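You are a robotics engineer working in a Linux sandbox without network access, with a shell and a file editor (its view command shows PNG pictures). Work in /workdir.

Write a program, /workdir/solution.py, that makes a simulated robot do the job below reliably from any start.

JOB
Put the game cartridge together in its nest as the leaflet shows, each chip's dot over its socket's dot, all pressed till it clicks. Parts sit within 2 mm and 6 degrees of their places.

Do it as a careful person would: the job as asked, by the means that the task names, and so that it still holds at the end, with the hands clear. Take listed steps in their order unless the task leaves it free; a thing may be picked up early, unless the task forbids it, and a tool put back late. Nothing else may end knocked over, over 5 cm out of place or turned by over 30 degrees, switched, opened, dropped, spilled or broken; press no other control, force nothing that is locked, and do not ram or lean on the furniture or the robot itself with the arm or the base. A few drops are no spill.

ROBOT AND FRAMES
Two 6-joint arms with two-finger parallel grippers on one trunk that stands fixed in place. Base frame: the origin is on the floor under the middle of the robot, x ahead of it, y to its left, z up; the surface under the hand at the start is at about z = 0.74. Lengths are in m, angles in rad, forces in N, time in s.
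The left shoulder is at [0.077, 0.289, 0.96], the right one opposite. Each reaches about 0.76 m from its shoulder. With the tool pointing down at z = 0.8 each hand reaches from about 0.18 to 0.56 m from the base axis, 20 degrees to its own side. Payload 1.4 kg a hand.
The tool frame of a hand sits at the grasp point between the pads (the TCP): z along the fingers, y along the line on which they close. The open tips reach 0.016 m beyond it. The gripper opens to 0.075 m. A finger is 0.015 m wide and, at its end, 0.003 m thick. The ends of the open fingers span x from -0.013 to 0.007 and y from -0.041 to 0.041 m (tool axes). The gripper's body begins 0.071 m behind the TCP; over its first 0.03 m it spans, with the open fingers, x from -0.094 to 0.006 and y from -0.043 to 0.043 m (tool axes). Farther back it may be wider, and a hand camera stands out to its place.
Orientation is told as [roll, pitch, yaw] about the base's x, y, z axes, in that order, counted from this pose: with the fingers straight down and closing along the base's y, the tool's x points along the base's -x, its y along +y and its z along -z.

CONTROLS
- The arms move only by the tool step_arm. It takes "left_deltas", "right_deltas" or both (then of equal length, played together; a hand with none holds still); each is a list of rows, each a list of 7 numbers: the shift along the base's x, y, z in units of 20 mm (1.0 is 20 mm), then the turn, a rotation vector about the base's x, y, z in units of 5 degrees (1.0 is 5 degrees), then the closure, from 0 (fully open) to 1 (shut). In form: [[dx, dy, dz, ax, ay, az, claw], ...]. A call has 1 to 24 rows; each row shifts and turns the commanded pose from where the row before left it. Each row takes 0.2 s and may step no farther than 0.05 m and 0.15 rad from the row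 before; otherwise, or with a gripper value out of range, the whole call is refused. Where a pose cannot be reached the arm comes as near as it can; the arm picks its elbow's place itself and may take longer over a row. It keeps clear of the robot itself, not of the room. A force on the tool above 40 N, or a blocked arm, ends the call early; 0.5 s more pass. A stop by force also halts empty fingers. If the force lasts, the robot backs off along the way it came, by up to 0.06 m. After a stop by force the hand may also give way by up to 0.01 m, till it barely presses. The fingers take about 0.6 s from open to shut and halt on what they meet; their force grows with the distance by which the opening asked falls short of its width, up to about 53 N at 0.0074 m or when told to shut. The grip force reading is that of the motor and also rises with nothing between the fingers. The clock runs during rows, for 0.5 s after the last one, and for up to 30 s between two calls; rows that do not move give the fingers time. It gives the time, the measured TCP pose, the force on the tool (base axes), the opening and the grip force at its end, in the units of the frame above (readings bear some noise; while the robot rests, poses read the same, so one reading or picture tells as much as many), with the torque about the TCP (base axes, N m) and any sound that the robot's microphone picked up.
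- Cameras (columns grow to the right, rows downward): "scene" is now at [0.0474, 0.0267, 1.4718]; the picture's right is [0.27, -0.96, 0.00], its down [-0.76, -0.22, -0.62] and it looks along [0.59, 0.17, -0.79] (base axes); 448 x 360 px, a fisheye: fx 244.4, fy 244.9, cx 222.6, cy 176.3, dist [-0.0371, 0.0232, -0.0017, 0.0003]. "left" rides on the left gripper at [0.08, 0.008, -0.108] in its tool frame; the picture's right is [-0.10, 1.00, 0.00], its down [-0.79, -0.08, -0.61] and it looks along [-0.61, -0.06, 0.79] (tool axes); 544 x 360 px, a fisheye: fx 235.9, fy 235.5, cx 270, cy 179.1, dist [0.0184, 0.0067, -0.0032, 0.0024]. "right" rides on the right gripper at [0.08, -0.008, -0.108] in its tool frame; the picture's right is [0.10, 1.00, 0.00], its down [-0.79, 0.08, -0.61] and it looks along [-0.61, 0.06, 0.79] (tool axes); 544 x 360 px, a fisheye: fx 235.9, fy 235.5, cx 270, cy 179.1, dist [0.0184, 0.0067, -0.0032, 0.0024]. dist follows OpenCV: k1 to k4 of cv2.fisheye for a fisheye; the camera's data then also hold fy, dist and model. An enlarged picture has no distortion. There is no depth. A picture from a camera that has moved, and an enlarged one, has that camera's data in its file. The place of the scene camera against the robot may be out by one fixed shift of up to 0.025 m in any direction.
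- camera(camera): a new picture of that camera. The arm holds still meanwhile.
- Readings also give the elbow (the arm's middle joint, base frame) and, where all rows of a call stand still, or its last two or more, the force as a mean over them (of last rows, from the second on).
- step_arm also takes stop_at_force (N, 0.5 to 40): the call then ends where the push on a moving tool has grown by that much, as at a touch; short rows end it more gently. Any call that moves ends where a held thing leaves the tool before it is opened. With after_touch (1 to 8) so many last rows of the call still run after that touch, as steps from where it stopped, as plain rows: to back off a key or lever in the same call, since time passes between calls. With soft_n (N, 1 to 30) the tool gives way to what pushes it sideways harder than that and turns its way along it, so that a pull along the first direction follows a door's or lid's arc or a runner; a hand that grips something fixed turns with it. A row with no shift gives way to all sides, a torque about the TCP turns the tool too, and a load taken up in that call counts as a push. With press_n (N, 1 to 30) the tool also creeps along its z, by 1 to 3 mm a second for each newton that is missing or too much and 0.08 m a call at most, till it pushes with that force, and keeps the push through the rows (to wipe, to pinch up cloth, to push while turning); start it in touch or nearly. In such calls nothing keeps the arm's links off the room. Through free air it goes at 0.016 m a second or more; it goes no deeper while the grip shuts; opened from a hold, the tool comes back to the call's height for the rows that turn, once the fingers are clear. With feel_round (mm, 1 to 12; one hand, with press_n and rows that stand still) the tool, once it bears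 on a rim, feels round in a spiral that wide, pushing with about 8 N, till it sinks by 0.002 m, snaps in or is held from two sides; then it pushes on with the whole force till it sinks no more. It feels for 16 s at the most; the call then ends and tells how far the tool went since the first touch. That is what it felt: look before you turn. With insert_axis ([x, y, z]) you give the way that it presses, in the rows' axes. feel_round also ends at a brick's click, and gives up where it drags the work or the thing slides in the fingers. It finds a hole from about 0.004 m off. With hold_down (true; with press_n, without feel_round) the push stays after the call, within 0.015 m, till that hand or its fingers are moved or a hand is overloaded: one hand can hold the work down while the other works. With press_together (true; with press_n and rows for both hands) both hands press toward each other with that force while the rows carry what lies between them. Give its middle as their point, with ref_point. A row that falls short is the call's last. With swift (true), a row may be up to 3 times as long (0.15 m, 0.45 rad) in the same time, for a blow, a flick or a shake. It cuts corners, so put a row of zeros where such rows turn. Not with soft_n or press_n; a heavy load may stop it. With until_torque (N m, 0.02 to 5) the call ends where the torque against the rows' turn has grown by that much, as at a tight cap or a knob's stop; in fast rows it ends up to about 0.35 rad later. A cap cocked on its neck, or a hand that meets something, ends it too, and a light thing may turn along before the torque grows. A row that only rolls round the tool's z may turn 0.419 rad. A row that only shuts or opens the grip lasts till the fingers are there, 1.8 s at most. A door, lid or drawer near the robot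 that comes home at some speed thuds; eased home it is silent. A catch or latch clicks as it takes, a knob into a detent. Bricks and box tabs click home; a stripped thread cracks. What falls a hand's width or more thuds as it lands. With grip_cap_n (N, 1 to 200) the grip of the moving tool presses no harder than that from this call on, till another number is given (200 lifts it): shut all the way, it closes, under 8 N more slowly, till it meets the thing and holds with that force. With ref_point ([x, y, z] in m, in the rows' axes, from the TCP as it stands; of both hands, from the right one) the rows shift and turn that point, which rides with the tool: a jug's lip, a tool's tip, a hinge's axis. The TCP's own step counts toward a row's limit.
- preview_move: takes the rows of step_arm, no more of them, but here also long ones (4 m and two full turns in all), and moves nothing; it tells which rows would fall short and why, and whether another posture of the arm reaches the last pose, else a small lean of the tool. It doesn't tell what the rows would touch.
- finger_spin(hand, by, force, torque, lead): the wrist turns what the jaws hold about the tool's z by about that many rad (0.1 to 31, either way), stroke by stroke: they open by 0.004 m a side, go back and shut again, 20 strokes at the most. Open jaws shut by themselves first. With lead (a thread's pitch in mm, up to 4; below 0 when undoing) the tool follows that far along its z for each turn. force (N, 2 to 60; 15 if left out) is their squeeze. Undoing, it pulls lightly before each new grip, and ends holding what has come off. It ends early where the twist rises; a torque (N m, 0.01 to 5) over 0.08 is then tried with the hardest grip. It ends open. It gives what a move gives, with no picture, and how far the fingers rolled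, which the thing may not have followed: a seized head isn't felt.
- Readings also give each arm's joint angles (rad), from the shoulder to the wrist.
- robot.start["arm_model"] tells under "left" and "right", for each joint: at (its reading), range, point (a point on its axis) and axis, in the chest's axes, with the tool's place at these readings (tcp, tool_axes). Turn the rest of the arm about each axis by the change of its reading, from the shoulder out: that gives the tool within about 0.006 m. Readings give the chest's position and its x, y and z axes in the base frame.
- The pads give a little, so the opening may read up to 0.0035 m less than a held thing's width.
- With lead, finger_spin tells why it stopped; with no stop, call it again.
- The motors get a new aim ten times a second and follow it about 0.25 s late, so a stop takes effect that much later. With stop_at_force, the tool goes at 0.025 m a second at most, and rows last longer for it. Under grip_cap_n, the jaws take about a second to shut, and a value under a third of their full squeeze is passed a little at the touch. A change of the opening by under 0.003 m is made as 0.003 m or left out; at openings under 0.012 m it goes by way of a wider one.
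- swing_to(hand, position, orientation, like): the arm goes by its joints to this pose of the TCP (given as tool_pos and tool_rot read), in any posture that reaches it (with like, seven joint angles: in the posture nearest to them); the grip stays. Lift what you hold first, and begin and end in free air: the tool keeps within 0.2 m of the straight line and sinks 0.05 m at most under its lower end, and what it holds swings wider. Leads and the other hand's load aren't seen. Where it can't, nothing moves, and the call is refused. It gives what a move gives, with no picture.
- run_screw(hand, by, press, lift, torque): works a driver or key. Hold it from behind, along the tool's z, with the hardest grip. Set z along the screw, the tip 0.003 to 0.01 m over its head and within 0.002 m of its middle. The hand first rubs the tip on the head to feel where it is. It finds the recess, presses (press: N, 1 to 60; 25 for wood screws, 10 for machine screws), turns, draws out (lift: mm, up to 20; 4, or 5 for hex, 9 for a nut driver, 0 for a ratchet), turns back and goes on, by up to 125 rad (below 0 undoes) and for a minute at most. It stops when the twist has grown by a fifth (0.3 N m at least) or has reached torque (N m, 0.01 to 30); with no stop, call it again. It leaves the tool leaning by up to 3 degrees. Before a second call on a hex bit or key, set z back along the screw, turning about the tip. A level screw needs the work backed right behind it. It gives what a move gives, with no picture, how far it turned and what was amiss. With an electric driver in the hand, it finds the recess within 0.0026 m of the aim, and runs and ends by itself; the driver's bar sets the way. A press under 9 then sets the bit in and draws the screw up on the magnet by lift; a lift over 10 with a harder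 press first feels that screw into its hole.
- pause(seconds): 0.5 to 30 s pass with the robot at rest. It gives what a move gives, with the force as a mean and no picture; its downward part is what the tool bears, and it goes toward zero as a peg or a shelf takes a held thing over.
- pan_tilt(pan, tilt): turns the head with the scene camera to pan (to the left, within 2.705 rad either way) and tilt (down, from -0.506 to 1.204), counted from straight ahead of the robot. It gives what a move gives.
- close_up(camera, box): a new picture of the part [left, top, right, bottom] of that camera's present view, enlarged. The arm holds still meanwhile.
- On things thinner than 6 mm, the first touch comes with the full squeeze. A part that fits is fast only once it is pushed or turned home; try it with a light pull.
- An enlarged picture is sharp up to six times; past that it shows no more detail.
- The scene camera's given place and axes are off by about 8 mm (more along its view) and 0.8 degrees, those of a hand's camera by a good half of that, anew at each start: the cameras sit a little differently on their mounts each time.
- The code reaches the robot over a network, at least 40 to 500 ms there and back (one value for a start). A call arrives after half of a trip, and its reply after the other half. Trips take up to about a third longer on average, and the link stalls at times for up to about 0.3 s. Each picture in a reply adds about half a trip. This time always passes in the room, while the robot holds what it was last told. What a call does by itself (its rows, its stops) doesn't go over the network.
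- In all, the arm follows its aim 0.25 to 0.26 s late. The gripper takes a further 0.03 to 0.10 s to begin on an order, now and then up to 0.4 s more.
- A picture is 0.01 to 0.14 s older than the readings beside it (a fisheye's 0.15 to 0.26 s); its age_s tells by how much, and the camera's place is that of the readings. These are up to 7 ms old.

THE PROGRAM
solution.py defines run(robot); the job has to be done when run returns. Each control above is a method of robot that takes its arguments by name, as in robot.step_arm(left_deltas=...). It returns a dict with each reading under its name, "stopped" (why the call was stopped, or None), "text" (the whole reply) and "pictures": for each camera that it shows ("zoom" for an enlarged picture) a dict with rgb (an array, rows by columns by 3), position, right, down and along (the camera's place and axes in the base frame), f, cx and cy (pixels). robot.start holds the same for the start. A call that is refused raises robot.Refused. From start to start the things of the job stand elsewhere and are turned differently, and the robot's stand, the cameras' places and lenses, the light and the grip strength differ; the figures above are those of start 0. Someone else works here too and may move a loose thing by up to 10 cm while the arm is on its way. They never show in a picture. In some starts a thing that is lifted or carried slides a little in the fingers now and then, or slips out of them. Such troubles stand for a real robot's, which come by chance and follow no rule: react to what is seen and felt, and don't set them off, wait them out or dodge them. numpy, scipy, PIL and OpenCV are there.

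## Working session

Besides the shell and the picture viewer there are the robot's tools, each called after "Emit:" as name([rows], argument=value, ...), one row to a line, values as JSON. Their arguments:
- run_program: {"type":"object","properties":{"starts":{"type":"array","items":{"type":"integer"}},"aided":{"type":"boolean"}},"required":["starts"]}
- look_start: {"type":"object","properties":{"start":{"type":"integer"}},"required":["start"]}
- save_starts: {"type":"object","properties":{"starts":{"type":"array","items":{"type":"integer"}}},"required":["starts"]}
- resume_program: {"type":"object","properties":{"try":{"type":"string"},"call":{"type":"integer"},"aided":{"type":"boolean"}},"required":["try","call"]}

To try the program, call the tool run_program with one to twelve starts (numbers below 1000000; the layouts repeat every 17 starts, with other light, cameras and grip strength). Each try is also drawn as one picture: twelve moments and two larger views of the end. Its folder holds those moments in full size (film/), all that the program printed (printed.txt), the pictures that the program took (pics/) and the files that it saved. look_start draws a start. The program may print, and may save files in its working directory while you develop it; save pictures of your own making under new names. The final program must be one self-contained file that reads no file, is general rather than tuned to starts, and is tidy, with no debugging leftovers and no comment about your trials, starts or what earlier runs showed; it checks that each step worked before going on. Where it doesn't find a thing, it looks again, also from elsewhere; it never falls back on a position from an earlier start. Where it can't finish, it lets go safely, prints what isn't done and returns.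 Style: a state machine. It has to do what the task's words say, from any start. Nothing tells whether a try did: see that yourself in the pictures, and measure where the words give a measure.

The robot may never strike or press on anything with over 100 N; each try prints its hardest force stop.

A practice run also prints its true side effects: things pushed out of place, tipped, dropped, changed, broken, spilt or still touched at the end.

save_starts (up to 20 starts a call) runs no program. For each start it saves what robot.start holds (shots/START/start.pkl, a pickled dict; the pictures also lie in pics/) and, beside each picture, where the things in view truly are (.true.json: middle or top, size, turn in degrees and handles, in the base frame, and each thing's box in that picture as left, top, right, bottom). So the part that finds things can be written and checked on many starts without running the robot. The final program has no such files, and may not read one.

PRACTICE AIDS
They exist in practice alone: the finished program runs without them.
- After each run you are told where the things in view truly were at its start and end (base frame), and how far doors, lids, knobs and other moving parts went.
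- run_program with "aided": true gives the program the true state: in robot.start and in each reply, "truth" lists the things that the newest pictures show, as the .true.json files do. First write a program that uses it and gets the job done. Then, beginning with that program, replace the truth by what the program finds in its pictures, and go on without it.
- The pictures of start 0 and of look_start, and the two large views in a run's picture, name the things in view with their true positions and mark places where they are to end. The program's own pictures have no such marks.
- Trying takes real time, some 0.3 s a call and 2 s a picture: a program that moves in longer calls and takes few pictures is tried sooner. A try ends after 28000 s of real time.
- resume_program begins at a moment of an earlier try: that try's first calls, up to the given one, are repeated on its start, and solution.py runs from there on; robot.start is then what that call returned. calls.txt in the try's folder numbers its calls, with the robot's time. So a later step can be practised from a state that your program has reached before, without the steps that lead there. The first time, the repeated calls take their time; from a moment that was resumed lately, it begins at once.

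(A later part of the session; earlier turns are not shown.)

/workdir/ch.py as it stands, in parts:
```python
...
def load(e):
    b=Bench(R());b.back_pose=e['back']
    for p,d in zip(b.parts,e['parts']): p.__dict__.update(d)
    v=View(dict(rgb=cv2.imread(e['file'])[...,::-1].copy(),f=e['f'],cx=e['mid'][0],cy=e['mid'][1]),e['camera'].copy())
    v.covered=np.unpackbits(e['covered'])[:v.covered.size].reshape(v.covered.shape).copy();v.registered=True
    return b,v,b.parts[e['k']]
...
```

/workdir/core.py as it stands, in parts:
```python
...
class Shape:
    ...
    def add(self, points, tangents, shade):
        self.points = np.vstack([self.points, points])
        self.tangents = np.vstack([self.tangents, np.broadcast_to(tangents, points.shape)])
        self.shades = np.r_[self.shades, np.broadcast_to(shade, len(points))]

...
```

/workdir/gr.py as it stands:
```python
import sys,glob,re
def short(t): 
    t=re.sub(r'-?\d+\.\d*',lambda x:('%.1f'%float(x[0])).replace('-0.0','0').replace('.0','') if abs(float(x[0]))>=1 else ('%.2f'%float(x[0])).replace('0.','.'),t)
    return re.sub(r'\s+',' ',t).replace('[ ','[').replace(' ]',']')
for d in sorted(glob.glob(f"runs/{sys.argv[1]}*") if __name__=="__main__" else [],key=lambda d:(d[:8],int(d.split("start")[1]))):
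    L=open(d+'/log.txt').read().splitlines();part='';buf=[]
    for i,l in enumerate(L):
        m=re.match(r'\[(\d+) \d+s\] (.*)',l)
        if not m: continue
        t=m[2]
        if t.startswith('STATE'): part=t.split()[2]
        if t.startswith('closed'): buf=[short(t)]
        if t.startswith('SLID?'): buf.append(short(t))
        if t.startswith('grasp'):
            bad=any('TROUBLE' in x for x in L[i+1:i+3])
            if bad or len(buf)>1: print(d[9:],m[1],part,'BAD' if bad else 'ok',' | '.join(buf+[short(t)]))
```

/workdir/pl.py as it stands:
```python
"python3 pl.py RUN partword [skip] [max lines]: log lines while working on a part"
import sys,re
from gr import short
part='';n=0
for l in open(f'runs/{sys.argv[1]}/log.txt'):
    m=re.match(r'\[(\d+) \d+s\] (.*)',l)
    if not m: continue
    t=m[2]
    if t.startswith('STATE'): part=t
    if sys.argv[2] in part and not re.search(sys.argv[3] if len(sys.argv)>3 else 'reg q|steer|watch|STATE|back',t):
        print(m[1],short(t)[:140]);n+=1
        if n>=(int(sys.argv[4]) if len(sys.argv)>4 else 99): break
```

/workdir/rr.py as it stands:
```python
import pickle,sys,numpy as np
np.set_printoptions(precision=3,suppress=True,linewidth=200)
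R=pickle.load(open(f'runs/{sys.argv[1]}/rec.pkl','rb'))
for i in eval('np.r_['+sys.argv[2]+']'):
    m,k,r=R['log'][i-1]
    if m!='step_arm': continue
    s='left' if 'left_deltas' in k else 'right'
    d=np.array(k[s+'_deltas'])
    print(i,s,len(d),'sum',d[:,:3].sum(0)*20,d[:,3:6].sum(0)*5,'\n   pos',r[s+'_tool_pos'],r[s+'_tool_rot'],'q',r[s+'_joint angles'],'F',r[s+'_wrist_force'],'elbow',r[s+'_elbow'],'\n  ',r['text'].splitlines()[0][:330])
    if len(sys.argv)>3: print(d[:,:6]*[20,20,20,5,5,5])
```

```bash
cd /workdir && python3 pl.py 035_start38 game 'STATE|back|through|watch|reg q|steer' 44; python3 pl.py 035_start38 coin 'STATE|back|through|watch|reg q|steer' 44;  python3 pl.py 035_start31 front 'STATE|back|through|watch|reg q|steer' 44; python3 pl.py 035_start31 tin 'STATE|back|through|reg q|steer' 50
```

```text
110 seek 12 .88 holder
110 found [50 -125 10.2 -.06 .00]
110 route right 40.4 -.06 10 True [13.7 7.9 14.1] .17
135 closed 39.7 [.24 -.20 -.34 -.10 -.06 -.34] [4 1.1 2.7 .12 -.92 .03]
136 grasp .92 [1.1 -.02 .08 -.08 -.35 -.04] [3.4 .50 2 .11 -.63 -.31]
167 landed [-.15 -.51 2.6 -.39 .32 .25] 3 2.5
183 landed [-.63 -.31 2.7 .06 -.20 -.07] 2.3 2.1
191 landed [1.2 .32 4.3 .40 -.03 .13] 39.4 3.5
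209 landed [-.14 .22 1.5 .63 .37 1.3] .13 4.7
211 let go 10.1
213 rest .91 [.02 .03 1.6 -.42 -1.2 .77] False
222 TEXT heard: snap
222 bore 22 [2.6, 1.4, 21.8]
225 rest .82 [-.07 -.00 .17 -.24 .01 .89] True
325 seek 12 .93 holder
325 found [15 -190 9 18 .00]
325 route right 19.6 78 -5 True [13 -28.4 14.3] -89.8
335 closed 18.3 [.16 1.3 .16 .51 .00 -.39] [.17 .91 -.41 .34 .14 .27]
336 grasp .58 [.32 2 -.11 .64 -.18 -.00] [-.12 .32 -.36 .21 .36 -.13]
354 SLID? .49 [.85, .85, .85, .85, .85] .68
354 SLID [.56 .06 -2.2 -.04 -1 -.05]
354 landed [-.70 .58 4.9 -1.5 .23 -1.2] 8.3 4.3
362 landed [.46 -.13 4.1 -1.8 -.13 -2.1] 5.9 3.1
370 landed [-.09 -.75 3.7 -1.8 .33 -2.1] 6.1 2.2
378 landed [.25 1.1 4 -1 -.04 -.73] 2.8 2.1
386 landed [.44 -.14 3.9 -.87 -.48 .14] 4.3 3.5
388 let go 10.3
390 rest .97 [-.47 1.4 4.1 1.5 2.4 2.2] False
390 TROUBLE it is not in its seat
394 tilted .96 .97 .69 [11.8 -26.9 18.3]
394 seek 12 .96 [11.9 -27.3 17.6 10.7 .00]
394 found [11.9 -27.3 17.6 10.7 .00]
394 rest .83 [-.44 -.05 .95 -.54 -.62 -.00] False
407 TEXT heard: snap
407 bore 22 [.20, -.60, 22.7]
410 rest .65 [-.10 -.09 -.10 -.45 -.79 -.00] True
463 tilted .92 .98 .33 [-157.6 -110.4 -.64]
463 seek 12 .92 [-157.7 -110.2 -.04 17 .02]
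463 found [-157.7 -110.2 -.04 17 .02]
463 route left 58 -73 10 True [.06 .52 13.8] -89.9
482 closed 57.5 [-.21 .78 .63 .08 -.05 .25] [.25 -.54 .27 -.18 -.18 .02]
483 grasp .96 [-.06 .39 .47 .03 .06 .26] [-.17 .09 .48 -.09 -.24 .05]
500 landed [-.57 -.22 3 -.26 .37 -.10] 3.8 3.1
528 landed [-.42 1.5 3.6 .76 .10 .20] 2.5 2.1
555 landed [-.21 -.70 3.9 .13 -.07 -.52] 14.6 2.2
572 landed [.08 .03 2.2 .34 .01 .27] .01 4.4
574 let go 10.1
576 rest .96 [2.2 -1.3 3.1 -.55 -1.9 .60] False
576 TROUBLE it is not in its seat
579 tilted .75 .84 1.8 [2.5 -.93 16.3]
579 seek 12 .84 [2.5 -.93 16.3 .63 1.8]
579 found [2.5 -.93 16.3 .63 1.8]
579 rest .99 [2.4 -1.4 2.6 -.74 -1.5 .51] False
579 route left 58 -89.3 25 True [.06 .52 13.8] -89.9
590 closed 57.2 [-.12 .05 .40 1.1 -.36 .82] [.19 .54 -.11 .17 .00 -.01]
591 grasp .98 [.10 .64 .22 1.2 -.41 .87] [-.17 .22 .50 .15 -.02 .06]
618 landed [-.50 .80 2.3 .15 -.13 -.21] 1.4 4.3
620 let go 10.3
622 rest .96 [-.29 -.29 1.8 .18 .01 -.16] False
635 TEXT heard: snap
635 bore 22 [.80, -.90, 22.1]
638 rest .95 [-.01 -.00 1.1 .58 -.86 -.29] True
362 seek 12 1 holder
362 found [-54.8 -189.9 8 179.9 .00]
362 route right 18.1 89.9 25 True [-14 -30.3 13.1] 90.2
374 closed 17.2 [1.1 -.30 .36 -1.4 -.22 -.59] [-.42 .39 .00 .01 .10 -.01]
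375 grasp .95 [-.09 -2.8 .04 -1.3 -.33 1.1] [.85 2.8 .27 -.05 .22 -1.8]
377 watch 1 [-.03 .02 -.02 -.11 -.07 .18]
381 watch .95 [-.02 .01 -.00 -.10 -.12 .15]
383 watch .97 [-.03 .01 -.01 -.10 -.15 .15]
385 watch .82 [-.06 .01 -.02 -.08 -.33 .13]
387 watch .79 [-.05 .01 -.02 -.09 -.29 .14]
389 watch 1 [-.11 .01 -.04 -.10 -.43 .16]
389 landed [-2.1 -1.4 2 -.13 -.11 .47] 10.5 2.7
391 watch .97 [-.00 .01 .00 -.07 -.04 .11]
393 watch .97 [.05 .01 .02 -.08 .20 .12]
395 SLID? .74 [.71, 1, .97, 1, .82] .97
395 watch .97 [5.6 .18 7.9 .68 22.4 1.9]
395 SLID [5.6 .18 7.9 .68 22.4 1.9]
395 TROUBLE it slid in the fingers
395 route right 17.2 90.5 45.6 True [-14 -30.3 13.1] 93.4
399 SLID? .40 [.47, .49, .43, .46, .34] .97
399 watch .49 [4 .00 3.3 .37 2.1 .59]
399 SLID [4 .00 3.3 .37 2.1 .59]
399 TROUBLE it slid in the fingers
399 route right 17.2 93.7 47.7 True [-14 -30.3 13.1] 94
401 SLID? .24 [.39, .33, .50, .32, .30] .92
401 watch .50 [4 .19 1.8 2.1 15.5 2.5]
401 SLID [4 .19 1.8 2.1 15.5 2.5]
401 TROUBLE it slid in the fingers
401 TROUBLE no arm can bring it to its seat
410 set [.98 .19 -.80 .08 -.12 -.02]
412 let go 10.2
418 seek 12 .68 [-74.1 .10 -.01 -.54 .00]
418 found False
418 seek 55 .68 [-74.1 .10 -.01 -.54 .00]
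418 found False
418 TROUBLE it is not where it was expected
423 seek 12 .80 [-74.2 .10 -.01 -179.8 .00]
423 found [-74.2 .10 -.01 -179.8 .00]
423 route left 18.1 -89.8 10 True [-14 -30.3 13.1] -89.8
438 closed 17.2 [-.71 -.78 .87 -.63 .22 -.03] [.41 .43 .09 .11 -.05 -.05]
439 grasp .93 [-.00 .25 .88 -.66 -.03 -.23] [-.22 -.32 -.15 .24 .16 .07]
441 watch .97 [.00 -.00 -.00 .01 .09 -.03]
444 watch .95 [-.01 -.00 -.01 .01 .09 -.03]
446 watch .93 [-.04 -.01 -.02 .05 -.16 -.08]
448 watch .80 [.01 .01 .02 -.08 -.47 .13]
450 watch .82 [-.01 .01 .00 -.09 -.34 .13]
452 watch .95 [-.03 .00 -.01 -.03 -.17 .05]
452 before [-.35 .26 .83 -.25 .22 -1.1]
454 TEXT heard: snap
454 bore 16 [1.3, -1.1, 15.9]
```

```bash
cd /workdir && head -c 900 $(ls shots/*/pics/*.true.json | head -1); echo; cat rel.py; cat gr2.py | head -30; grep -l truth runs/*/solution.py | head
```

```text
{"time_s": 0.0, "things": [{"name": "cartridge board", "centre": [0.395, 0.15, 0.763], "size": [0.09, 0.051, 0.006], "yaw": 90.0, "tilt": 0, "foot_top_z": [0.76, 0.766], "box": [274, 121, 337, 155]}, {"name": "game chip", "centre": [0.41, -0.115, 0.762], "size": [0.041, 0.016, 0.007], "yaw": -90.0, "tilt": 0, "foot_top_z": [0.758, 0.765], "box": [136, 151, 160, 162]}, {"name": "save chip", "centre": [0.34, -0.115, 0.762], "size": [0.03, 0.016, 0.007], "yaw": 90.0, "tilt": 0, "foot_top_z": [0.758, 0.765], "box": [124, 113, 145, 126]}, {"name": "lock chip", "centre": [0.27, -0.115, 0.762], "size": [0.009, 0.02, 0.007], "yaw": 0.0, "tilt": 0, "foot_top_z": [0.758, 0.765], "box": [114, 74, 130, 83]}, {"name": "coin cell", "centre": [0.375, -0.18, 0.759], "size": [0.02, 0.02, 0.003], "yaw": -90.0, "tilt": 0, "foot_top_z": [0.757, 0.76], "box": [108, 136, 119, 147]}, {"name": "tin shield", "ce
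import sys,glob,re,pickle,numpy as np
np.set_printoptions(precision=1,suppress=True,linewidth=200)
for d in sorted(sum((glob.glob(f'runs/{p}*') for p in sys.argv[2:]),[])):
    rec=pickle.load(open(d+'/rec.pkl','rb'))['log'];part=''
    for l in open(d+'/log.txt'):
        m=re.match(r'\[(\d+) \d+s\] (.*)',l)
        if not m: continue
        t=m[2]
        if t.startswith('STATE'): part=t.split()[2];st=t.split()[1]
        if part==sys.argv[1] and t.startswith('let go') and st=='insert':
            n=int(m[1]);side=[k for k in rec[n-1][1] if k.endswith('_deltas')][0][:-7]
            R=[r[2] for r in rec[:n+1] if r[0]=="step_arm"][-4:];R.insert(1,R[0])
            P=[1e3*np.array(r[side+'_tool_pos']) for r in R];F=[np.array(r[side+'_wrist_force']) for r in R]
            print(d[7]+d[14:],n,side[0],'Fsink',F[0],'F0',F[2],'Fopen',F[3],'d0',P[2]-P[0],'dopen',P[3]-P[2],'op %.1f'%(1e3*R[2][side+'_gripper_width']),'grip',R[2][side+'_finger_force'])
import sys,glob,re
from gr import short
for d in sorted(sum((glob.glob(f'runs/{p}*') for p in sys.argv[2:]),[])):
    L=open(d+'/log.txt').read().splitlines();part='';out=None
    for i,l in enumerate(L):
        m=re.match(r'\[(\d+) \d+s\] (.*)',l)
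        if not m: continue
        t=m[2];v=[[float(x) for x in b.replace(',',' ').split()] for b in re.findall(r'\[([-\d\s.e,+]+)\]',t)]
        f=lambda a:' '.join('%.1f'%x for x in a).replace('-0.0','0').replace('0.0','0').replace('0.','.')
        if t.startswith('STATE'): part=t.split()[2]
        if part!=sys.argv[1]: continue
        if t.startswith('route'): route=t.split()[1][0]+' y%d p%d'%(round(float(t.split()[3])),round(float(t.split()[4])))
        if t.startswith('closed'): print('\n'+d[7]+d[14:],m[1],route,'op',t.split()[1],'way',f(v[1][:3]),end='');out=1
        if out and 'reg q' in t: print(' reg',t.split()[3],f(v[0][:3]),end='');out=0
        if t.startswith('grasp'): print(' off',f(v[0][:3]),'moved',f(v[1][:3]),end='')
        if t.startswith('landed'): print(' | L',f(v[0][:3]),end='')
        if t.startswith('rest'): print(' R',f(v[0][:5]),end='')
        if t.startswith('TROUBLE'): print(' T',end='')
runs/004_start0/solution.py
runs/004_start10/solution.py
runs/005_start0/solution.py
runs/005_start10/solution.py
runs/006_start0/solution.py
runs/006_start10/solution.py
runs/006_start6/solution.py
```

```bash
cd /workdir && cat > ls.py <<'E'
import sys,glob,re
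import numpy as np
rows=[]
for d in sorted(sum((glob.glob(f'runs/{p}*') for p in sys.argv[2:]),[])):
    part='';cur=None
    for l in open(d+'/log.txt'):
        m=re.match(r'\[(\d+) \d+s\] (.*)',l)
        if not m: continue
        t=m[2];v=[[float(x) for x in b.replace(',',' ').split()] for b in re.findall(r'\[([-\d\s.e,+]+)\]',t)] if '[' in t and 'SLID' not in t and 'STOP' not in t else []
        f=lambda a:' '.join('%.1f'%x for x in a).replace('-0.0','0').replace('0.0','0').replace('0.','.')
        if t.startswith('STATE'): part=t.split()[2];st=t.split()[1]
        if part not in sys.argv[1].split(','): continue
        if t.startswith('route'):
            w=t.split();y0=float(w[3]);y1=float(w[-1]);p=float(w[4]);tag=f'{part[:2]} {w[1][0]}{float(w[2]):.0f} p{p:.0f}'
        def loc(a,y):
            c,s=np.cos(np.radians(y)),np.sin(np.radians(y));return [c*a[0]+s*a[1],-s*a[0]+c*a[1],a[2]]
        if t.startswith('grasp'): cur=[p,f'{d[6:8]+d[14:]:5s} {tag:11s} mv {f(loc(v[1],y0))}'];rows.append(cur)
        if t.startswith(('landed','before')): cur[1]+=' |L '+f(loc(v[0],y1))
        if t.startswith('rest') and 'False' in t and cur: cur[1]+=' |R '+f(loc(v[0],y1))
        if t.startswith('TROUBLE') and cur: cur[1]+=' T'
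for r in sorted(rows,key=lambda r:r[0]):
    if '|L' in r[1]: print(r[1])
E
python3 ls.py game,save,lock 024 035
```

```text
2424  sa r30 p-15 mv .1 -.6 0 |L .3 .4 1.3 |R .1 .2 1.9
3537  lo r20 p-15 mv .1 .1 -.3 |L .4 -.2 .9 |R 0 -.1 1.8
2418  sa l16 p-10 mv .5 .8 -.6 |L .5 .2 .1 |R -.1 .1 1.1
2421  lo r20 p-10 mv .2 -1.1 0 |L .4 -.2 1.3 |R 0 -.4 2.1
3529  sa r16 p-10 mv -.1 .6 .2 |L 0 .4 3.2 |L -.4 .4 1.5 |R -.5 .3 1.9
3538  lo r20 p-10 mv -.1 .1 .1 |L .1 -.5 1.6 |R 0 -.3 1.6
2417  sa r16 p-5  mv 0 .2 0 |L -.3 .3 1.3 |R -.2 .2 1.2
2427  sa l16 p-5  mv .3 -.3 -.3 |L .6 .3 1.1 |R 0 .4 2.0
3530  ga r16 p-5  mv -.1 .5 .3 |L -.3 -.2 2.0 |R 0 -.3 1.7
3530  lo r20 p-5  mv -.3 .1 -.1 |L .1 -.3 1.0 |R -.1 -.2 1.3
3534  sa r16 p-5  mv .5 .3 0 |L .1 .3 .8 |R -.2 .1 1.4
3535  sa l16 p-5  mv .6 -.1 .1 |L 0 .4 1.3 |R -.3 .3 1.8
2417  ga r40 p-0  mv .1 .1 .2 |L -.6 -.2 1.2 |R -.2 -.2 1.5
2417  lo l20 p-0  mv .3 -.1 .2 |L .1 -.7 .7 |R -.2 -.4 1.5
2418  ga l16 p-0  mv .4 -1.2 -.1 |L 0 0 .7 |R -.2 .1 1.2
2418  lo l20 p-0  mv .5 -.2 -.4 |L .4 -.6 1.1 |R 0 -.3 1.3
2421  sa r16 p-0  mv .2 .1 -.2 |L -.2 .4 1.5 |R -.2 .2 1.6
2423  sa l16 p-0  mv -.2 0 -.1 |L -.2 -.5 1.1 |R -.2 -.4 1.3
2423  lo l20 p-0  mv -.2 1.1 .1 |L .1 -.3 1.8 |R -.1 -.5 1.6
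2424  ga r40 p-0  mv -.7 -.6 .3 |L 1.0 1.0 3.9 |L -.1 -.2 1.2 |R -.3 -.1 1.5 T
2424  lo l20 p-0  mv .1 .1 .2 |L .2 -.5 1.1 |R -.1 -.4 1.2
2425  sa l16 p-0  mv -.1 -.7 -.3 |L .3 .3 .7 |R -.2 .2 1.3
2425  lo l20 p-0  mv .4 -.7 .2 |L .7 -.6 .8 |R -.1 -.3 1.1
2426  sa l16 p-0  mv .9 -.7 .1 |L .1 -.7 1.4 |R -.2 .2 1.4
2427  lo l20 p-0  mv 0 .2 .3 |L -.2 -.5 1.3 |R -.1 -.5 1.1
3529  ga r40 p-0  mv -.1 -.3 .1 |L -.5 -.4 1.6 |R -.3 -.3 1.7
3529  lo r8 p-0   mv .1 .9 -.2 |L -.4 0 1.7 |R -.2 .3 1.7
3530  sa r16 p-0  mv .7 .4 0 |L 0 .4 1.0 |R -.2 .3 1.4
3531  sa l16 p-0  mv .2 -.5 .2 |L -.2 -.2 1.2 |R -.1 .1 1.3
3532  sa l16 p-0  mv -.4 -.2 0 |L -.6 -.5 1.7 |R -.2 -.2 1.4
3532  lo l20 p-0  mv 0 .1 .8 |L -.3 -.5 1.6 |R 0 -.3 1.3
3534  ga r40 p-0  mv .1 .4 .1 |L 0 -.2 1.4 |R -.1 -.3 1.6
3534  lo l20 p-0  mv .3 -.2 -.2 |L .2 -.5 .6 |R -.1 -.3 1.0
3535  ga l16 p-0  mv .4 -.3 -.2 |L -.5 -.6 1.6 |R -.5 -.2 1.8
3535  lo l20 p-0  mv .3 -.2 .2 |L .1 -.4 .4 |R -.1 -.4 .8
3537  sa r16 p-0  mv .1 .7 -.1 |L -.1 .1 2.7 |R 0 0 1.4
3540  sa l16 p-0  mv -.2 -.3 0 |L -.4 -.2 1.7 |R 0 .1 1.4
2421  ga r16 p5   mv .2 0 -.2 |L 1.3 -2.5 3.4 |L -.3 -.1 1.6 |R -.3 -.1 1.6
2426  lo l20 p5   mv .4 1.1 .3 |L .4 -.4 .3 |R -.2 -.4 1.1
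2428  sa r16 p5   mv 0 0 .1 |L -.5 .4 1.6 |R -.4 .2 1.7 T T
3538  sa r16 p5   mv 0 1.4 -.2 |L -.1 .3 1.3 |R -.1 .3 1.4
2419  sa r16 p10  mv 0 .1 0 |L -.2 .4 1.3 |R -.2 .3 1.4
2423  ga r40 p10  mv .1 1.1 0 |L -.1 -.2 1.0 |R .1 -.2 1.5
2427  ga l16 p10  mv .7 1.6 -.5 |L -.1 -.3 1.5 |R -.4 -.1 1.5
3531  lo l20 p10  mv 1.6 -1.4 2.0 |L .2 -.1 1.7 |R .1 0 1.4
3536  sa r16 p10  mv 1.0 .8 -.3 |L 1.2 -1.4 3.0 |L .8 -.1 2.1 |R 0 -.1 1.0
3537  ga r40 p10  mv .1 0 0 |L -.3 -.4 1.4 |R -.1 -.2 1.4
3538  ga r40 p10  mv 3.4 .5 2.0 |L -.2 -.5 2.6 |L -.6 -.3 2.7 |L 1.3 .3 4.3 |L -.1 .2 1.5 |R 0 0 1.6
3540  ga r40 p10  mv 0 .1 -.1 |L 1.0 .4 3.6 |L .5 -.2 2.2 |R 0 -.3 1.4
2419  ga r16 p15  mv 0 3.6 0 |L .2 .5 1.6 |R -.1 .2 1.1
2419  lo l20 p15  mv .4 -1.0 0 |L .3 -.6 .6 |R 0 -.4 1.1
2422  sa l16 p15  mv .3 .1 0 |L -.3 -.5 1.6 |R -.1 .3 1.4
2428  ga r40 p15  mv .6 .1 -.1 |L .5 .5 4.3 |L .1 .1 2.5 |L .1 -.3 2.2 |R -.2 -.3 1.5
3532  ga r40 p15  mv .1 -.2 0 T |L -.3 -.6 1.3 |R -.3 -.4 1.4
3533  sa r16 p15  mv 0 .3 0 |L .2 .4 1.1 |R 0 .2 1.5
3536  lo l20 p15  mv .5 -.3 .2 |L .3 -.6 .4 |R 0 -.3 1.1
3539  sa l30 p15  mv .4 .1 -.2 |L .6 0 .8 |R 0 .1 1.6
3540  lo l20 p15  mv .3 .1 .1 |L .1 -.4 .7 |R 0 -.2 1.2
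2425  ga l40 p20  mv .4 0 -.1 |L 0 -.1 .9 |R -.1 -.2 1.3
3533  ga r40 p20  mv .8 -.5 .1 |L .4 0 1.2 |R .1 -.1 1.5
3533  lo l20 p20  mv 2.4 -2.0 .3 |L -.1 -.2 2.4 |L .4 -.1 1.7 |R 0 .1 1.1
3536  ga r40 p20  mv .1 -1.1 -.1 |L 0 0 1.2 |R -.2 -.1 1.4
2426  ga r40 p25  mv .1 -.4 .1 |L 0 -.3 1.3 |R 0 -.2 1.4
2428  lo l20 p25  mv .2 .2 -.1 |L .1 -.2 1.7 |R 0 0 1.2
2422  ga r40 p30  mv 0 .4 -.1 |L -.2 -.3 2.2 |L -.6 -.4 1.7 |R 0 -.1 1.3
2422  lo l20 p30  mv .8 -.3 .4 |L .9 -.2 2.3 |L 0 -.1 2.4 |L .9 .4 3.6 |L -.2 -.5 1.1 |R -.1 -.2 1.1
3539  ga r40 p30  mv -.1 .4 .1 |L -.1 -.2 1.8 |R 0 -.3 1.4
3531  ga r40 p35  mv -.2 1.3 .2 |L .1 -.2 1.5 |R 0 -.2 1.6
3539  lo l20 p35  mv 1.2 -.7 .5 |L -.3 .4 3.0 |L 1.0 .3 2.9 |L 1.3 1.3 3.9 |L -1.0 -.2 2.6 |L -.3 0 2.7 |R 0 -.1 2.2 |R .3 .2 .3 T T T T T T T T T T T T T T T
```

```bash
cd /workdir && python3 pl.py 035_start29 front 'STATE|back|through|watch|reg q|steer' 40 | cut -c1-110; python3 rr.py 035_start29 337,338,341,352,360,363,370,380 | grep pos; grep -l "robot's body" runs/0[23]*/log.txt
```

```text
333 seek 12 1 [-127 110.6 -.05 -57.2 .03]
333 found [-127 110.6 -.05 -57.2 .03]
333 route left 58 -147.2 10 True [-.39 -.30 13.8] -89.9
337 TEXT left hand out of reach, approached as far as the arm can: row 4 (row 4: the arm would meet the robot'
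338 TEXT left hand out of reach, approached as far as the arm can: row 1 (row 1: the arm would meet the robot'
338 TROUBLE the arm did not get there
339 TEXT left hand out of reach, approached as far as the arm can: row 1 (row 1: the arm would meet the robot'
340 TROUBLE the arm did not get there
341 TEXT left hand out of reach, approached as far as the arm can: row 1 (row 1: the arm would meet the robot'
342 TROUBLE the arm did not get there
346 seek 12 1 [-126 111.8 -.04 -57.9 .02]
346 found [-126 111.8 -.04 -57.9 .02]
346 route left 58 -147.9 25 True [-.39 -.30 13.8] -89.9
352 TEXT left hand out of reach, approached as far as the arm can: row 4 (row 4: the arm would meet the robot'
353 TROUBLE the arm did not get there
357 seek 12 1 [-126 110.8 -.04 -57.6 .03]
357 found [-126 110.8 -.04 -57.6 .03]
357 route left 58 -147.6 10 True [-.39 -.30 13.8] -89.9
360 TEXT left hand out of reach, approached as far as the arm can: row 1 (row 1: the arm would meet the robot'
361 TROUBLE the arm did not get there
362 TEXT left hand out of reach, approached as far as the arm can: row 1 (row 1: the arm would meet the robot'
363 TEXT left hand out of reach, approached as far as the arm can: row 1 (row 1: the arm would meet the robot'
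363 TROUBLE the arm did not get there
366 seek 12 .94 [-126.8 111.8 -.02 -57.5 .03]
366 found [-126.8 111.8 -.02 -57.5 .03]
366 route right 58 32.5 -10 True [-.39 -.30 13.8] 90.1
378 closed 57.5 [-.39 -1.3 -.40 -.31 -.12 .09] [1.2 2.1 -.41 .27 -.11 .21]
379 grasp .89 [.84 .49 -1.3 .09 -.15 .19] [.19 .23 .50 -.12 -.09 .07]
405 landed [-.29 .15 3.5 .17 .16 .02] 3 5.6
407 let go 10
409 rest .88 [-.02 .46 2.2 -.61 -.66 -.12] False
420 TEXT heard: snap
420 bore 27 [.30, .00, 23.6]
423 rest .90 [.12 .01 .99 -.37 -.66 .07] True
   pos [0.2465, 0.0761, 0.8076] [-0.05, -0.133, -2.608] q [0.955, 0.328, 0.0, 2.161, 0.716, 1.443, -1.662] F [1.0, 0.4, 2.2] elbow [0.121, 0.214, 1.2099] 
   pos [0.2467, 0.0756, 0.8075] [-0.049, -0.133, -2.61] q [0.955, 0.328, 0.0, 2.161, 0.714, 1.443, -1.663] F [0.3, 0.6, 1.0] elbow [0.121, 0.214, 1.2099] 
   pos [0.2452, 0.0756, 0.8054] [-0.056, -0.139, -2.616] q [0.953, 0.335, 0.0, 2.159, 0.714, 1.436, -1.67] F [-1.8, 0.9, 1.7] elbow [0.122, 0.213, 1.209] 
   pos [0.2424, 0.0756, 0.7795] [-0.04, -0.406, -2.625] q [0.81, 0.436, 0.0, 2.149, 0.702, 1.189, -1.854] F [0.5, 0.3, 2.1] elbow [0.1511, 0.2052, 1.1991] 
   pos [0.244, 0.0723, 0.8063] [-0.044, -0.134, -2.641] q [0.967, 0.33, 0.0, 2.164, 0.705, 1.442, -1.681] F [-0.1, -0.8, 1.7] elbow [0.1199, 0.2131, 1.2099] 
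   pos [0.2433, 0.0709, 0.8072] [-0.032, -0.136, -2.644] q [0.969, 0.319, 0.0, 2.173, 0.695, 1.438, -1.679] F [0.4, -0.1, 0.9] elbow [0.118, 0.2151, 1.2112] 
   pos [0.227, 0.0906, 0.7822] [0.0, 0.11, 0.501] q [1.086, 1.011, 0.0, 1.14, 1.082, 1.51, 0.583] F [0.2, 1.1, -2.4] elbow [0.1741, -0.084, 1.0999] 
runs/035_start29/log.txt
```

```bash
cd /workdir && python3 - <<'E'
import glob,pickle,numpy as np
np.set_printoptions(precision=2,suppress=True,linewidth=200)
for d in sorted(glob.glob('runs/02[24]_*')+glob.glob('runs/035_*')+glob.glob('runs/019_*')):
    rec=pickle.load(open(d+'/rec.pkl','rb'))['log'];seen=set()
    for i,(m,k,r) in enumerate(rec):
        if m!='step_arm': continue
        for s in 'left','right':
            if s+'_deltas' in k:
                q=np.array(r[s+'_joint angles']);p=np.array(r[s+'_tool_pos'])
                if q[3]>1.95 and q[0]>0.5 and p[2]<0.83:
                    key=(s,tuple(np.round(q[[0,3,6]]/0.3)))
                    if key not in seen: seen.add(key);print(d[5:],i+1,s,q[[0,1,3,4,5,6]],p,np.array(r[s+'_tool_rot']),'BODY' if 'body' in r['text'] else '')
E
```

```text
019_start11 74 left [ 0.5   0.38  2.07  0.41  1.46 -0.5 ] [0.37 0.13 0.81] [ 0.04 -0.3  -1.02] 
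019_start7 293 right [ 0.73  0.4   2.09  0.62  1.55 -0.79] [ 0.3  -0.12  0.8 ] [-0.01 -0.04  1.52] 
019_start7 353 left [0.8  0.43 2.05 0.62 1.52 0.75] [0.25 0.06 0.8 ] [-0.06  0.   -0.05] 
022_start12 174 right [ 0.76  0.24  2.32  0.53  1.61 -0.73] [ 0.26 -0.16  0.8 ] [-0.06 -0.01  1.49] 
022_start12 176 right [ 0.75  0.29  2.33  0.46  1.6  -0.74] [ 0.27 -0.16  0.79] [-0.06 -0.02  1.49] 
022_start12 184 right [ 0.75  0.21  2.31  0.54  1.59 -0.75] [ 0.27 -0.15  0.81] [-0.07 -0.04  1.5 ] 
024_start17 350 left [0.93 0.43 2.02 0.7  1.59 1.69] [0.23 0.01 0.81] [ 0.01 -0.02  0.76] 
024_start18 276 right [ 0.78  0.42  2.04  0.56  1.46 -0.79] [ 0.3  -0.08  0.8 ] [-0.01 -0.16  1.58] 
024_start18 328 left [0.7  0.37 2.14 0.66 1.56 0.15] [0.25 0.13 0.81] [-0.01  0.02 -0.55] 
024_start19 330 left [0.53 0.35 2.14 0.55 1.57 0.94] [0.31 0.11 0.81] [-0.09 -0.06  0.41] 
024_start24 301 right [ 0.73  0.4   2.09  0.62  1.56 -0.79] [ 0.3  -0.12  0.8 ] [-0.01 -0.03  1.52] 
024_start24 308 right [ 0.76  0.48  2.12  0.51  1.59 -0.79] [ 0.3  -0.12  0.77] [-0.04 -0.01  1.54] 
024_start24 357 left [0.8  0.42 2.06 0.63 1.53 0.75] [0.24 0.06 0.81] [-0.05  0.   -0.05] 
035_start29 190 right [ 0.75  0.23  2.32  0.54  1.61 -0.74] [ 0.27 -0.16  0.81] [-0.06 -0.01  1.49] 
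035_start29 192 right [ 0.75  0.29  2.33  0.46  1.6  -0.74] [ 0.27 -0.15  0.79] [-0.06 -0.02  1.5 ] 
035_start29 336 left [ 0.81  0.3   2.13  0.78  1.46 -1.52] [0.27 0.11 0.82] [-0.07 -0.11 -2.32] 
035_start29 337 left [ 0.95  0.33  2.16  0.72  1.44 -1.66] [0.25 0.08 0.81] [-0.05 -0.13 -2.61] BODY
035_start29 343 left [0.71 0.35 2.08 0.78 1.51 0.8 ] [0.24 0.09 0.83] [0.01 0.09 0.09] 
035_start29 344 left [0.68 0.35 2.07 0.79 1.53 1.14] [0.25 0.09 0.83] [0.04 0.06 0.47] 
035_start32 373 right [ 0.59  0.54  1.96  0.58  1.47 -0.96] [ 0.35 -0.13  0.78] [ 0.   -0.12  1.55] 
035_start34 261 right [ 0.57  0.34  2.18  0.65  1.52 -1.03] [ 0.3  -0.18  0.8 ] [ 0.05 -0.02  1.6 ] 
035_start34 299 left [0.92 0.44 2.02 0.69 1.58 1.69] [0.23 0.01 0.81] [ 0.01 -0.01  0.77] 
035_start35 298 right [ 0.77  0.43  2.01  0.58  1.46 -0.81] [ 0.31 -0.08  0.81] [-0.01 -0.17  1.58] 
035_start35 345 left [0.7  0.37 2.14 0.66 1.55 0.14] [0.25 0.13 0.81] [-0.02  0.03 -0.56] 
035_start40 332 right [ 0.58  0.42  2.02  0.57  1.44 -0.91] [ 0.35 -0.13  0.81] [-0.03 -0.18  1.5 ] 
```

```bash
cd /workdir && cat > reg.py <<'E'
import sys,glob,re
import numpy as np
np.set_printoptions(precision=2,suppress=True,linewidth=200)
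rows=[]
for d in sorted(sum((glob.glob(f'runs/{p}*') for p in sys.argv[1:]),[])):
    part='';cur=None
    for l in open(d+'/log.txt'):
        m=re.match(r'\[(\d+) \d+s\] (.*)',l)
        if not m: continue
        t=m[2];v=[[float(x) for x in b.replace(',',' ').split()] for b in re.findall(r'\[([-\d\s.e,+]+)\]',t)] if '[' in t and 'SLID' not in t and 'STOP' not in t else []
        if t.startswith('STATE'): part=t.split()[2]
        if t.startswith('route'):
            w=t.split();y0=float(w[3]);y1=float(w[-1]);p=float(w[4])
        def loc(a,y):
            c,s=np.cos(np.radians(y)),np.sin(np.radians(y));return np.array([c*a[0]+s*a[1],-s*a[0]+c*a[1],a[2]])
        if t.startswith('closed'): way=loc(v[1],y0);reg=None
        if 'reg q' in t and 'y0' in globals(): reg=loc(v[0],y0)
        if t.startswith('grasp'): cur=dict(run=d[6:8]+d[14:],part=part,p=p,mv=loc(v[1],y0),way=way,reg=reg,L=[],R=None,slid=0);rows.append(cur)
        if cur and t.startswith('SLID ['): cur['slid']=1
        if t.startswith(('landed','before')): cur['L'].append(loc(v[0],y1))
        if t.startswith('rest') and 'False' in t and cur and cur['R'] is None and cur['L']: cur['R']=loc(v[0],y1)
for names in (('game','save','lock'),('lock',),('game','save'),('coin',),('front',),('board',)):
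    S=[r for r in rows if r['part'] in names and len(r['L'])==1 and r['R'] is not None and not r['slid'] and np.hypot(*r['R'][:2])<1]
    e=np.radians(57-np.array([r['p'] for r in S]));ray=np.c_[np.cos(e),0*e,-np.sin(e)];n=np.c_[np.sin(e),0*e,np.cos(e)]
    g=lambda k:np.array([r[k] for r in S])
    Rm=g('R').mean(0);D=((np.array([r['L'][0] for r in S])-[g('R')[:,0].mean(),0,Rm[2]])*ray).sum(1)
    X=np.c_[np.ones(len(S)),(g('mv')*ray).sum(1),(g('mv')*n).sum(1),(g('way')*ray).sum(1),(g('reg')*ray).sum(1)]
    c=np.linalg.lstsq(X,D,rcond=None)[0]
    print(names,len(S),'R',Rm,g('R').std(0),'delta mean %.2f sd %.2f'%(D.mean(),D.std()),'coef[1,mv.r,mv.n,way.r,reg.r]',c,'res %.2f'%(D-X@c).std(),'mv',g('mv').mean(0),g('mv').std(0))
E
python3 reg.py 019 022 024 035
```

```text
('game', 'save', 'lock') 97 R [-0.1  -0.1   1.44] [0.12 0.24 0.27] delta mean 0.20 sd 0.50 coef[1,mv.r,mv.n,way.r,reg.r] [ 0.16  0.37  0.    0.1  -0.17] res 0.47 mv [0.17 0.01 0.07] [0.39 0.85 0.43]
('lock',) 34 R [-0.04 -0.26  1.31] [0.1  0.16 0.28] delta mean 0.26 sd 0.46 coef[1,mv.r,mv.n,way.r,reg.r] [ 0.27  0.77  0.05 -0.18 -0.3 ] res 0.36 mv [ 0.17 -0.16  0.27] [0.43 0.67 0.62]
('game', 'save') 63 R [-0.13 -0.02  1.5 ] [0.12 0.23 0.24] delta mean 0.16 sd 0.48 coef[1,mv.r,mv.n,way.r,reg.r] [ 0.14  0.21 -0.42  0.28  0.25] res 0.45 mv [ 0.18  0.1  -0.04] [0.38 0.92 0.22]
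('coin',) 19 R [-0.15 -0.14  1.34] [0.19 0.25 0.25] delta mean -0.43 sd 0.90 coef[1,mv.r,mv.n,way.r,reg.r] [-0.22 -0.13 -0.23 -0.36  0.31] res 0.83 mv [ 0.3   0.06 -0.17] [0.76 1.09 0.28]
('front',) 31 R [0.01 0.04 1.89] [0.3  0.3  0.22] delta mean -0.48 sd 0.39 coef[1,mv.r,mv.n,way.r,reg.r] [-0.5   0.18  0.39 -0.13  0.07] res 0.37 mv [ 0.11 -0.    0.12] [0.32 0.6  0.35]
('board',) 34 R [0.11 0.08 0.29] [0.23 0.16 0.13] delta mean -3.03 sd 0.50 coef[1,mv.r,mv.n,way.r,reg.r] [-2.97 -0.13 -0.25 -0.29  0.22] res 0.47 mv [ 0.07 -0.33  0.21] [0.22 0.64 0.21]
```

```bash
cd /workdir && python3 - <<'E'
import glob,re,numpy as np
for d in sorted(glob.glob('runs/02[24]_*')+glob.glob('runs/035_*')+glob.glob('runs/019_*')):
    L=[re.match(r'\[(\d+) \d+s\] (.*)',l) for l in open(d+'/log.txt')];L=[(int(m[1]),m[2]) for m in L if m];part=''
    for i,(n,t) in enumerate(L):
        if t.startswith('STATE'): part=t.split()[2]
        if t.startswith('rest') and 'False' in t:
            v=np.array(re.findall(r'\[(.*)\]',t)[0].split(),float);q=float(t.split()[1])
            c=dict(board=0.3,game=1.5,save=1.5,lock=1.3,coin=1.4,tin=1.0,front=1.9)[part]
            if (0.65<np.hypot(*v[:2])<1.6 or v[2]>c+0.6 and np.hypot(*v[:2])<1.6) and q>.45:
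                nxt=[u[:22] for _,u in L[i+1:i+70] if u.startswith(('TROUBLE','bore','TEXT','STATE next'))][:2]
                print(d[6:],n,part,q,v[:3].round(1),nxt)
E
```

```text
19_start3 79 board 0.84 [ 0.1 -0.7  0.3] ['STATE next_part board', 'TEXT heard: snap']
19_start7 151 save 0.82 [-0.1 -0.1  2.4] ['TEXT heard: snap', 'bore 27 [-0.3, 0.4, 23']
22_start11 655 front 0.99 [-0.2  0.7  1.9] ['TEXT heard: snap', 'bore 27 [1.9, -1.4, 24']
22_start12 261 coin 0.95 [-0.2 -0.2  2.1] ['TEXT heard: snap', 'bore 22 [-0.2, 0.0, 19']
22_start14 197 save 0.82 [-0.   0.   2.2] ['TEXT heard: snap', 'bore 22 [0.2, -0.6, 21']
22_start4 391 coin 1.0 [ 0.7 -0.3  1.2] ['TEXT heard: snap', 'bore 16 [-0.1, 0.2, 15']
24_start17 380 front 0.98 [-0.5  0.5  1.6] ['TEXT heard: snap', 'bore 27 [1.5, -0.8, 24']
24_start21 300 lock 0.84 [-0.4 -0.   2.1] ['TEXT heard: snap', 'bore 22 [1.7, -0.2, 20']
24_start23 292 coin 1.0 [-0.3  0.   2.2] ['TEXT heard: snap', 'bore 22 [-0.2, 1.4, 20']
24_start24 284 coin 0.99 [ 0.1 -0.4  2.2] ['TEXT heard: snap', 'bore 22 [0.9, -0.3, 20']
24_start26 415 tin 0.77 [-0.8  0.   1.7] ['bore 32 [-1.4, 0.5, 6.', 'TROUBLE it is not in i']
24_start26 431 tin 0.96 [0.3 0.1 2. ] ['TROUBLE it is not in i', 'bore 32 [2.0, 1.3, 27.']
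24_start26 436 tin 0.65 [ 0.9 -0.1  1.9] ['bore 32 [2.0, 1.3, 27.', 'TROUBLE it is not in i']
24_start26 451 tin 0.87 [0.8 0.5 3.2] ['TROUBLE it is not in i']
24_start26 522 tin 1.0 [-0.   0.2  1.9] ['TEXT heard: snap', 'bore 22 [1.0, -1.1, 20']
24_start27 387 tin 0.85 [-0.3 -0.7  5.9] ['TROUBLE no arm can bri', 'TROUBLE no arm can bri']
24_start27 396 tin 0.54 [-0.1 -0.6  1.8] ['bore 32 [2.3, -1.7, 27', 'TROUBLE it is not in i']
24_start27 455 tin 0.71 [ 0.7 -0.2  0.2] ['bore 32 [1.6, 0.5, 6.3', 'TROUBLE it is not in i']
24_start28 631 front 0.98 [-0.4  0.6  1.9] ['TEXT heard: snap', 'bore 27 [0.1, 0.0, 23.']
35_start32 455 front 0.94 [-0.6 -0.1  2. ] ['TEXT heard: snap', 'bore 22 [-0.2, 1.2, 21']
35_start34 241 coin 0.99 [-1.2 -0.6  3.3] ['TROUBLE it is not in i', 'TEXT heard: snap']
35_start38 390 coin 0.97 [-0.5  1.4  4.1] ['TROUBLE it is not in i', 'TEXT heard: snap']
35_start39 343 lock 0.78 [-0.1  0.   2.2] ['bore 32 [-2.2, 0.8, 5.', 'TROUBLE it is not in i']
```

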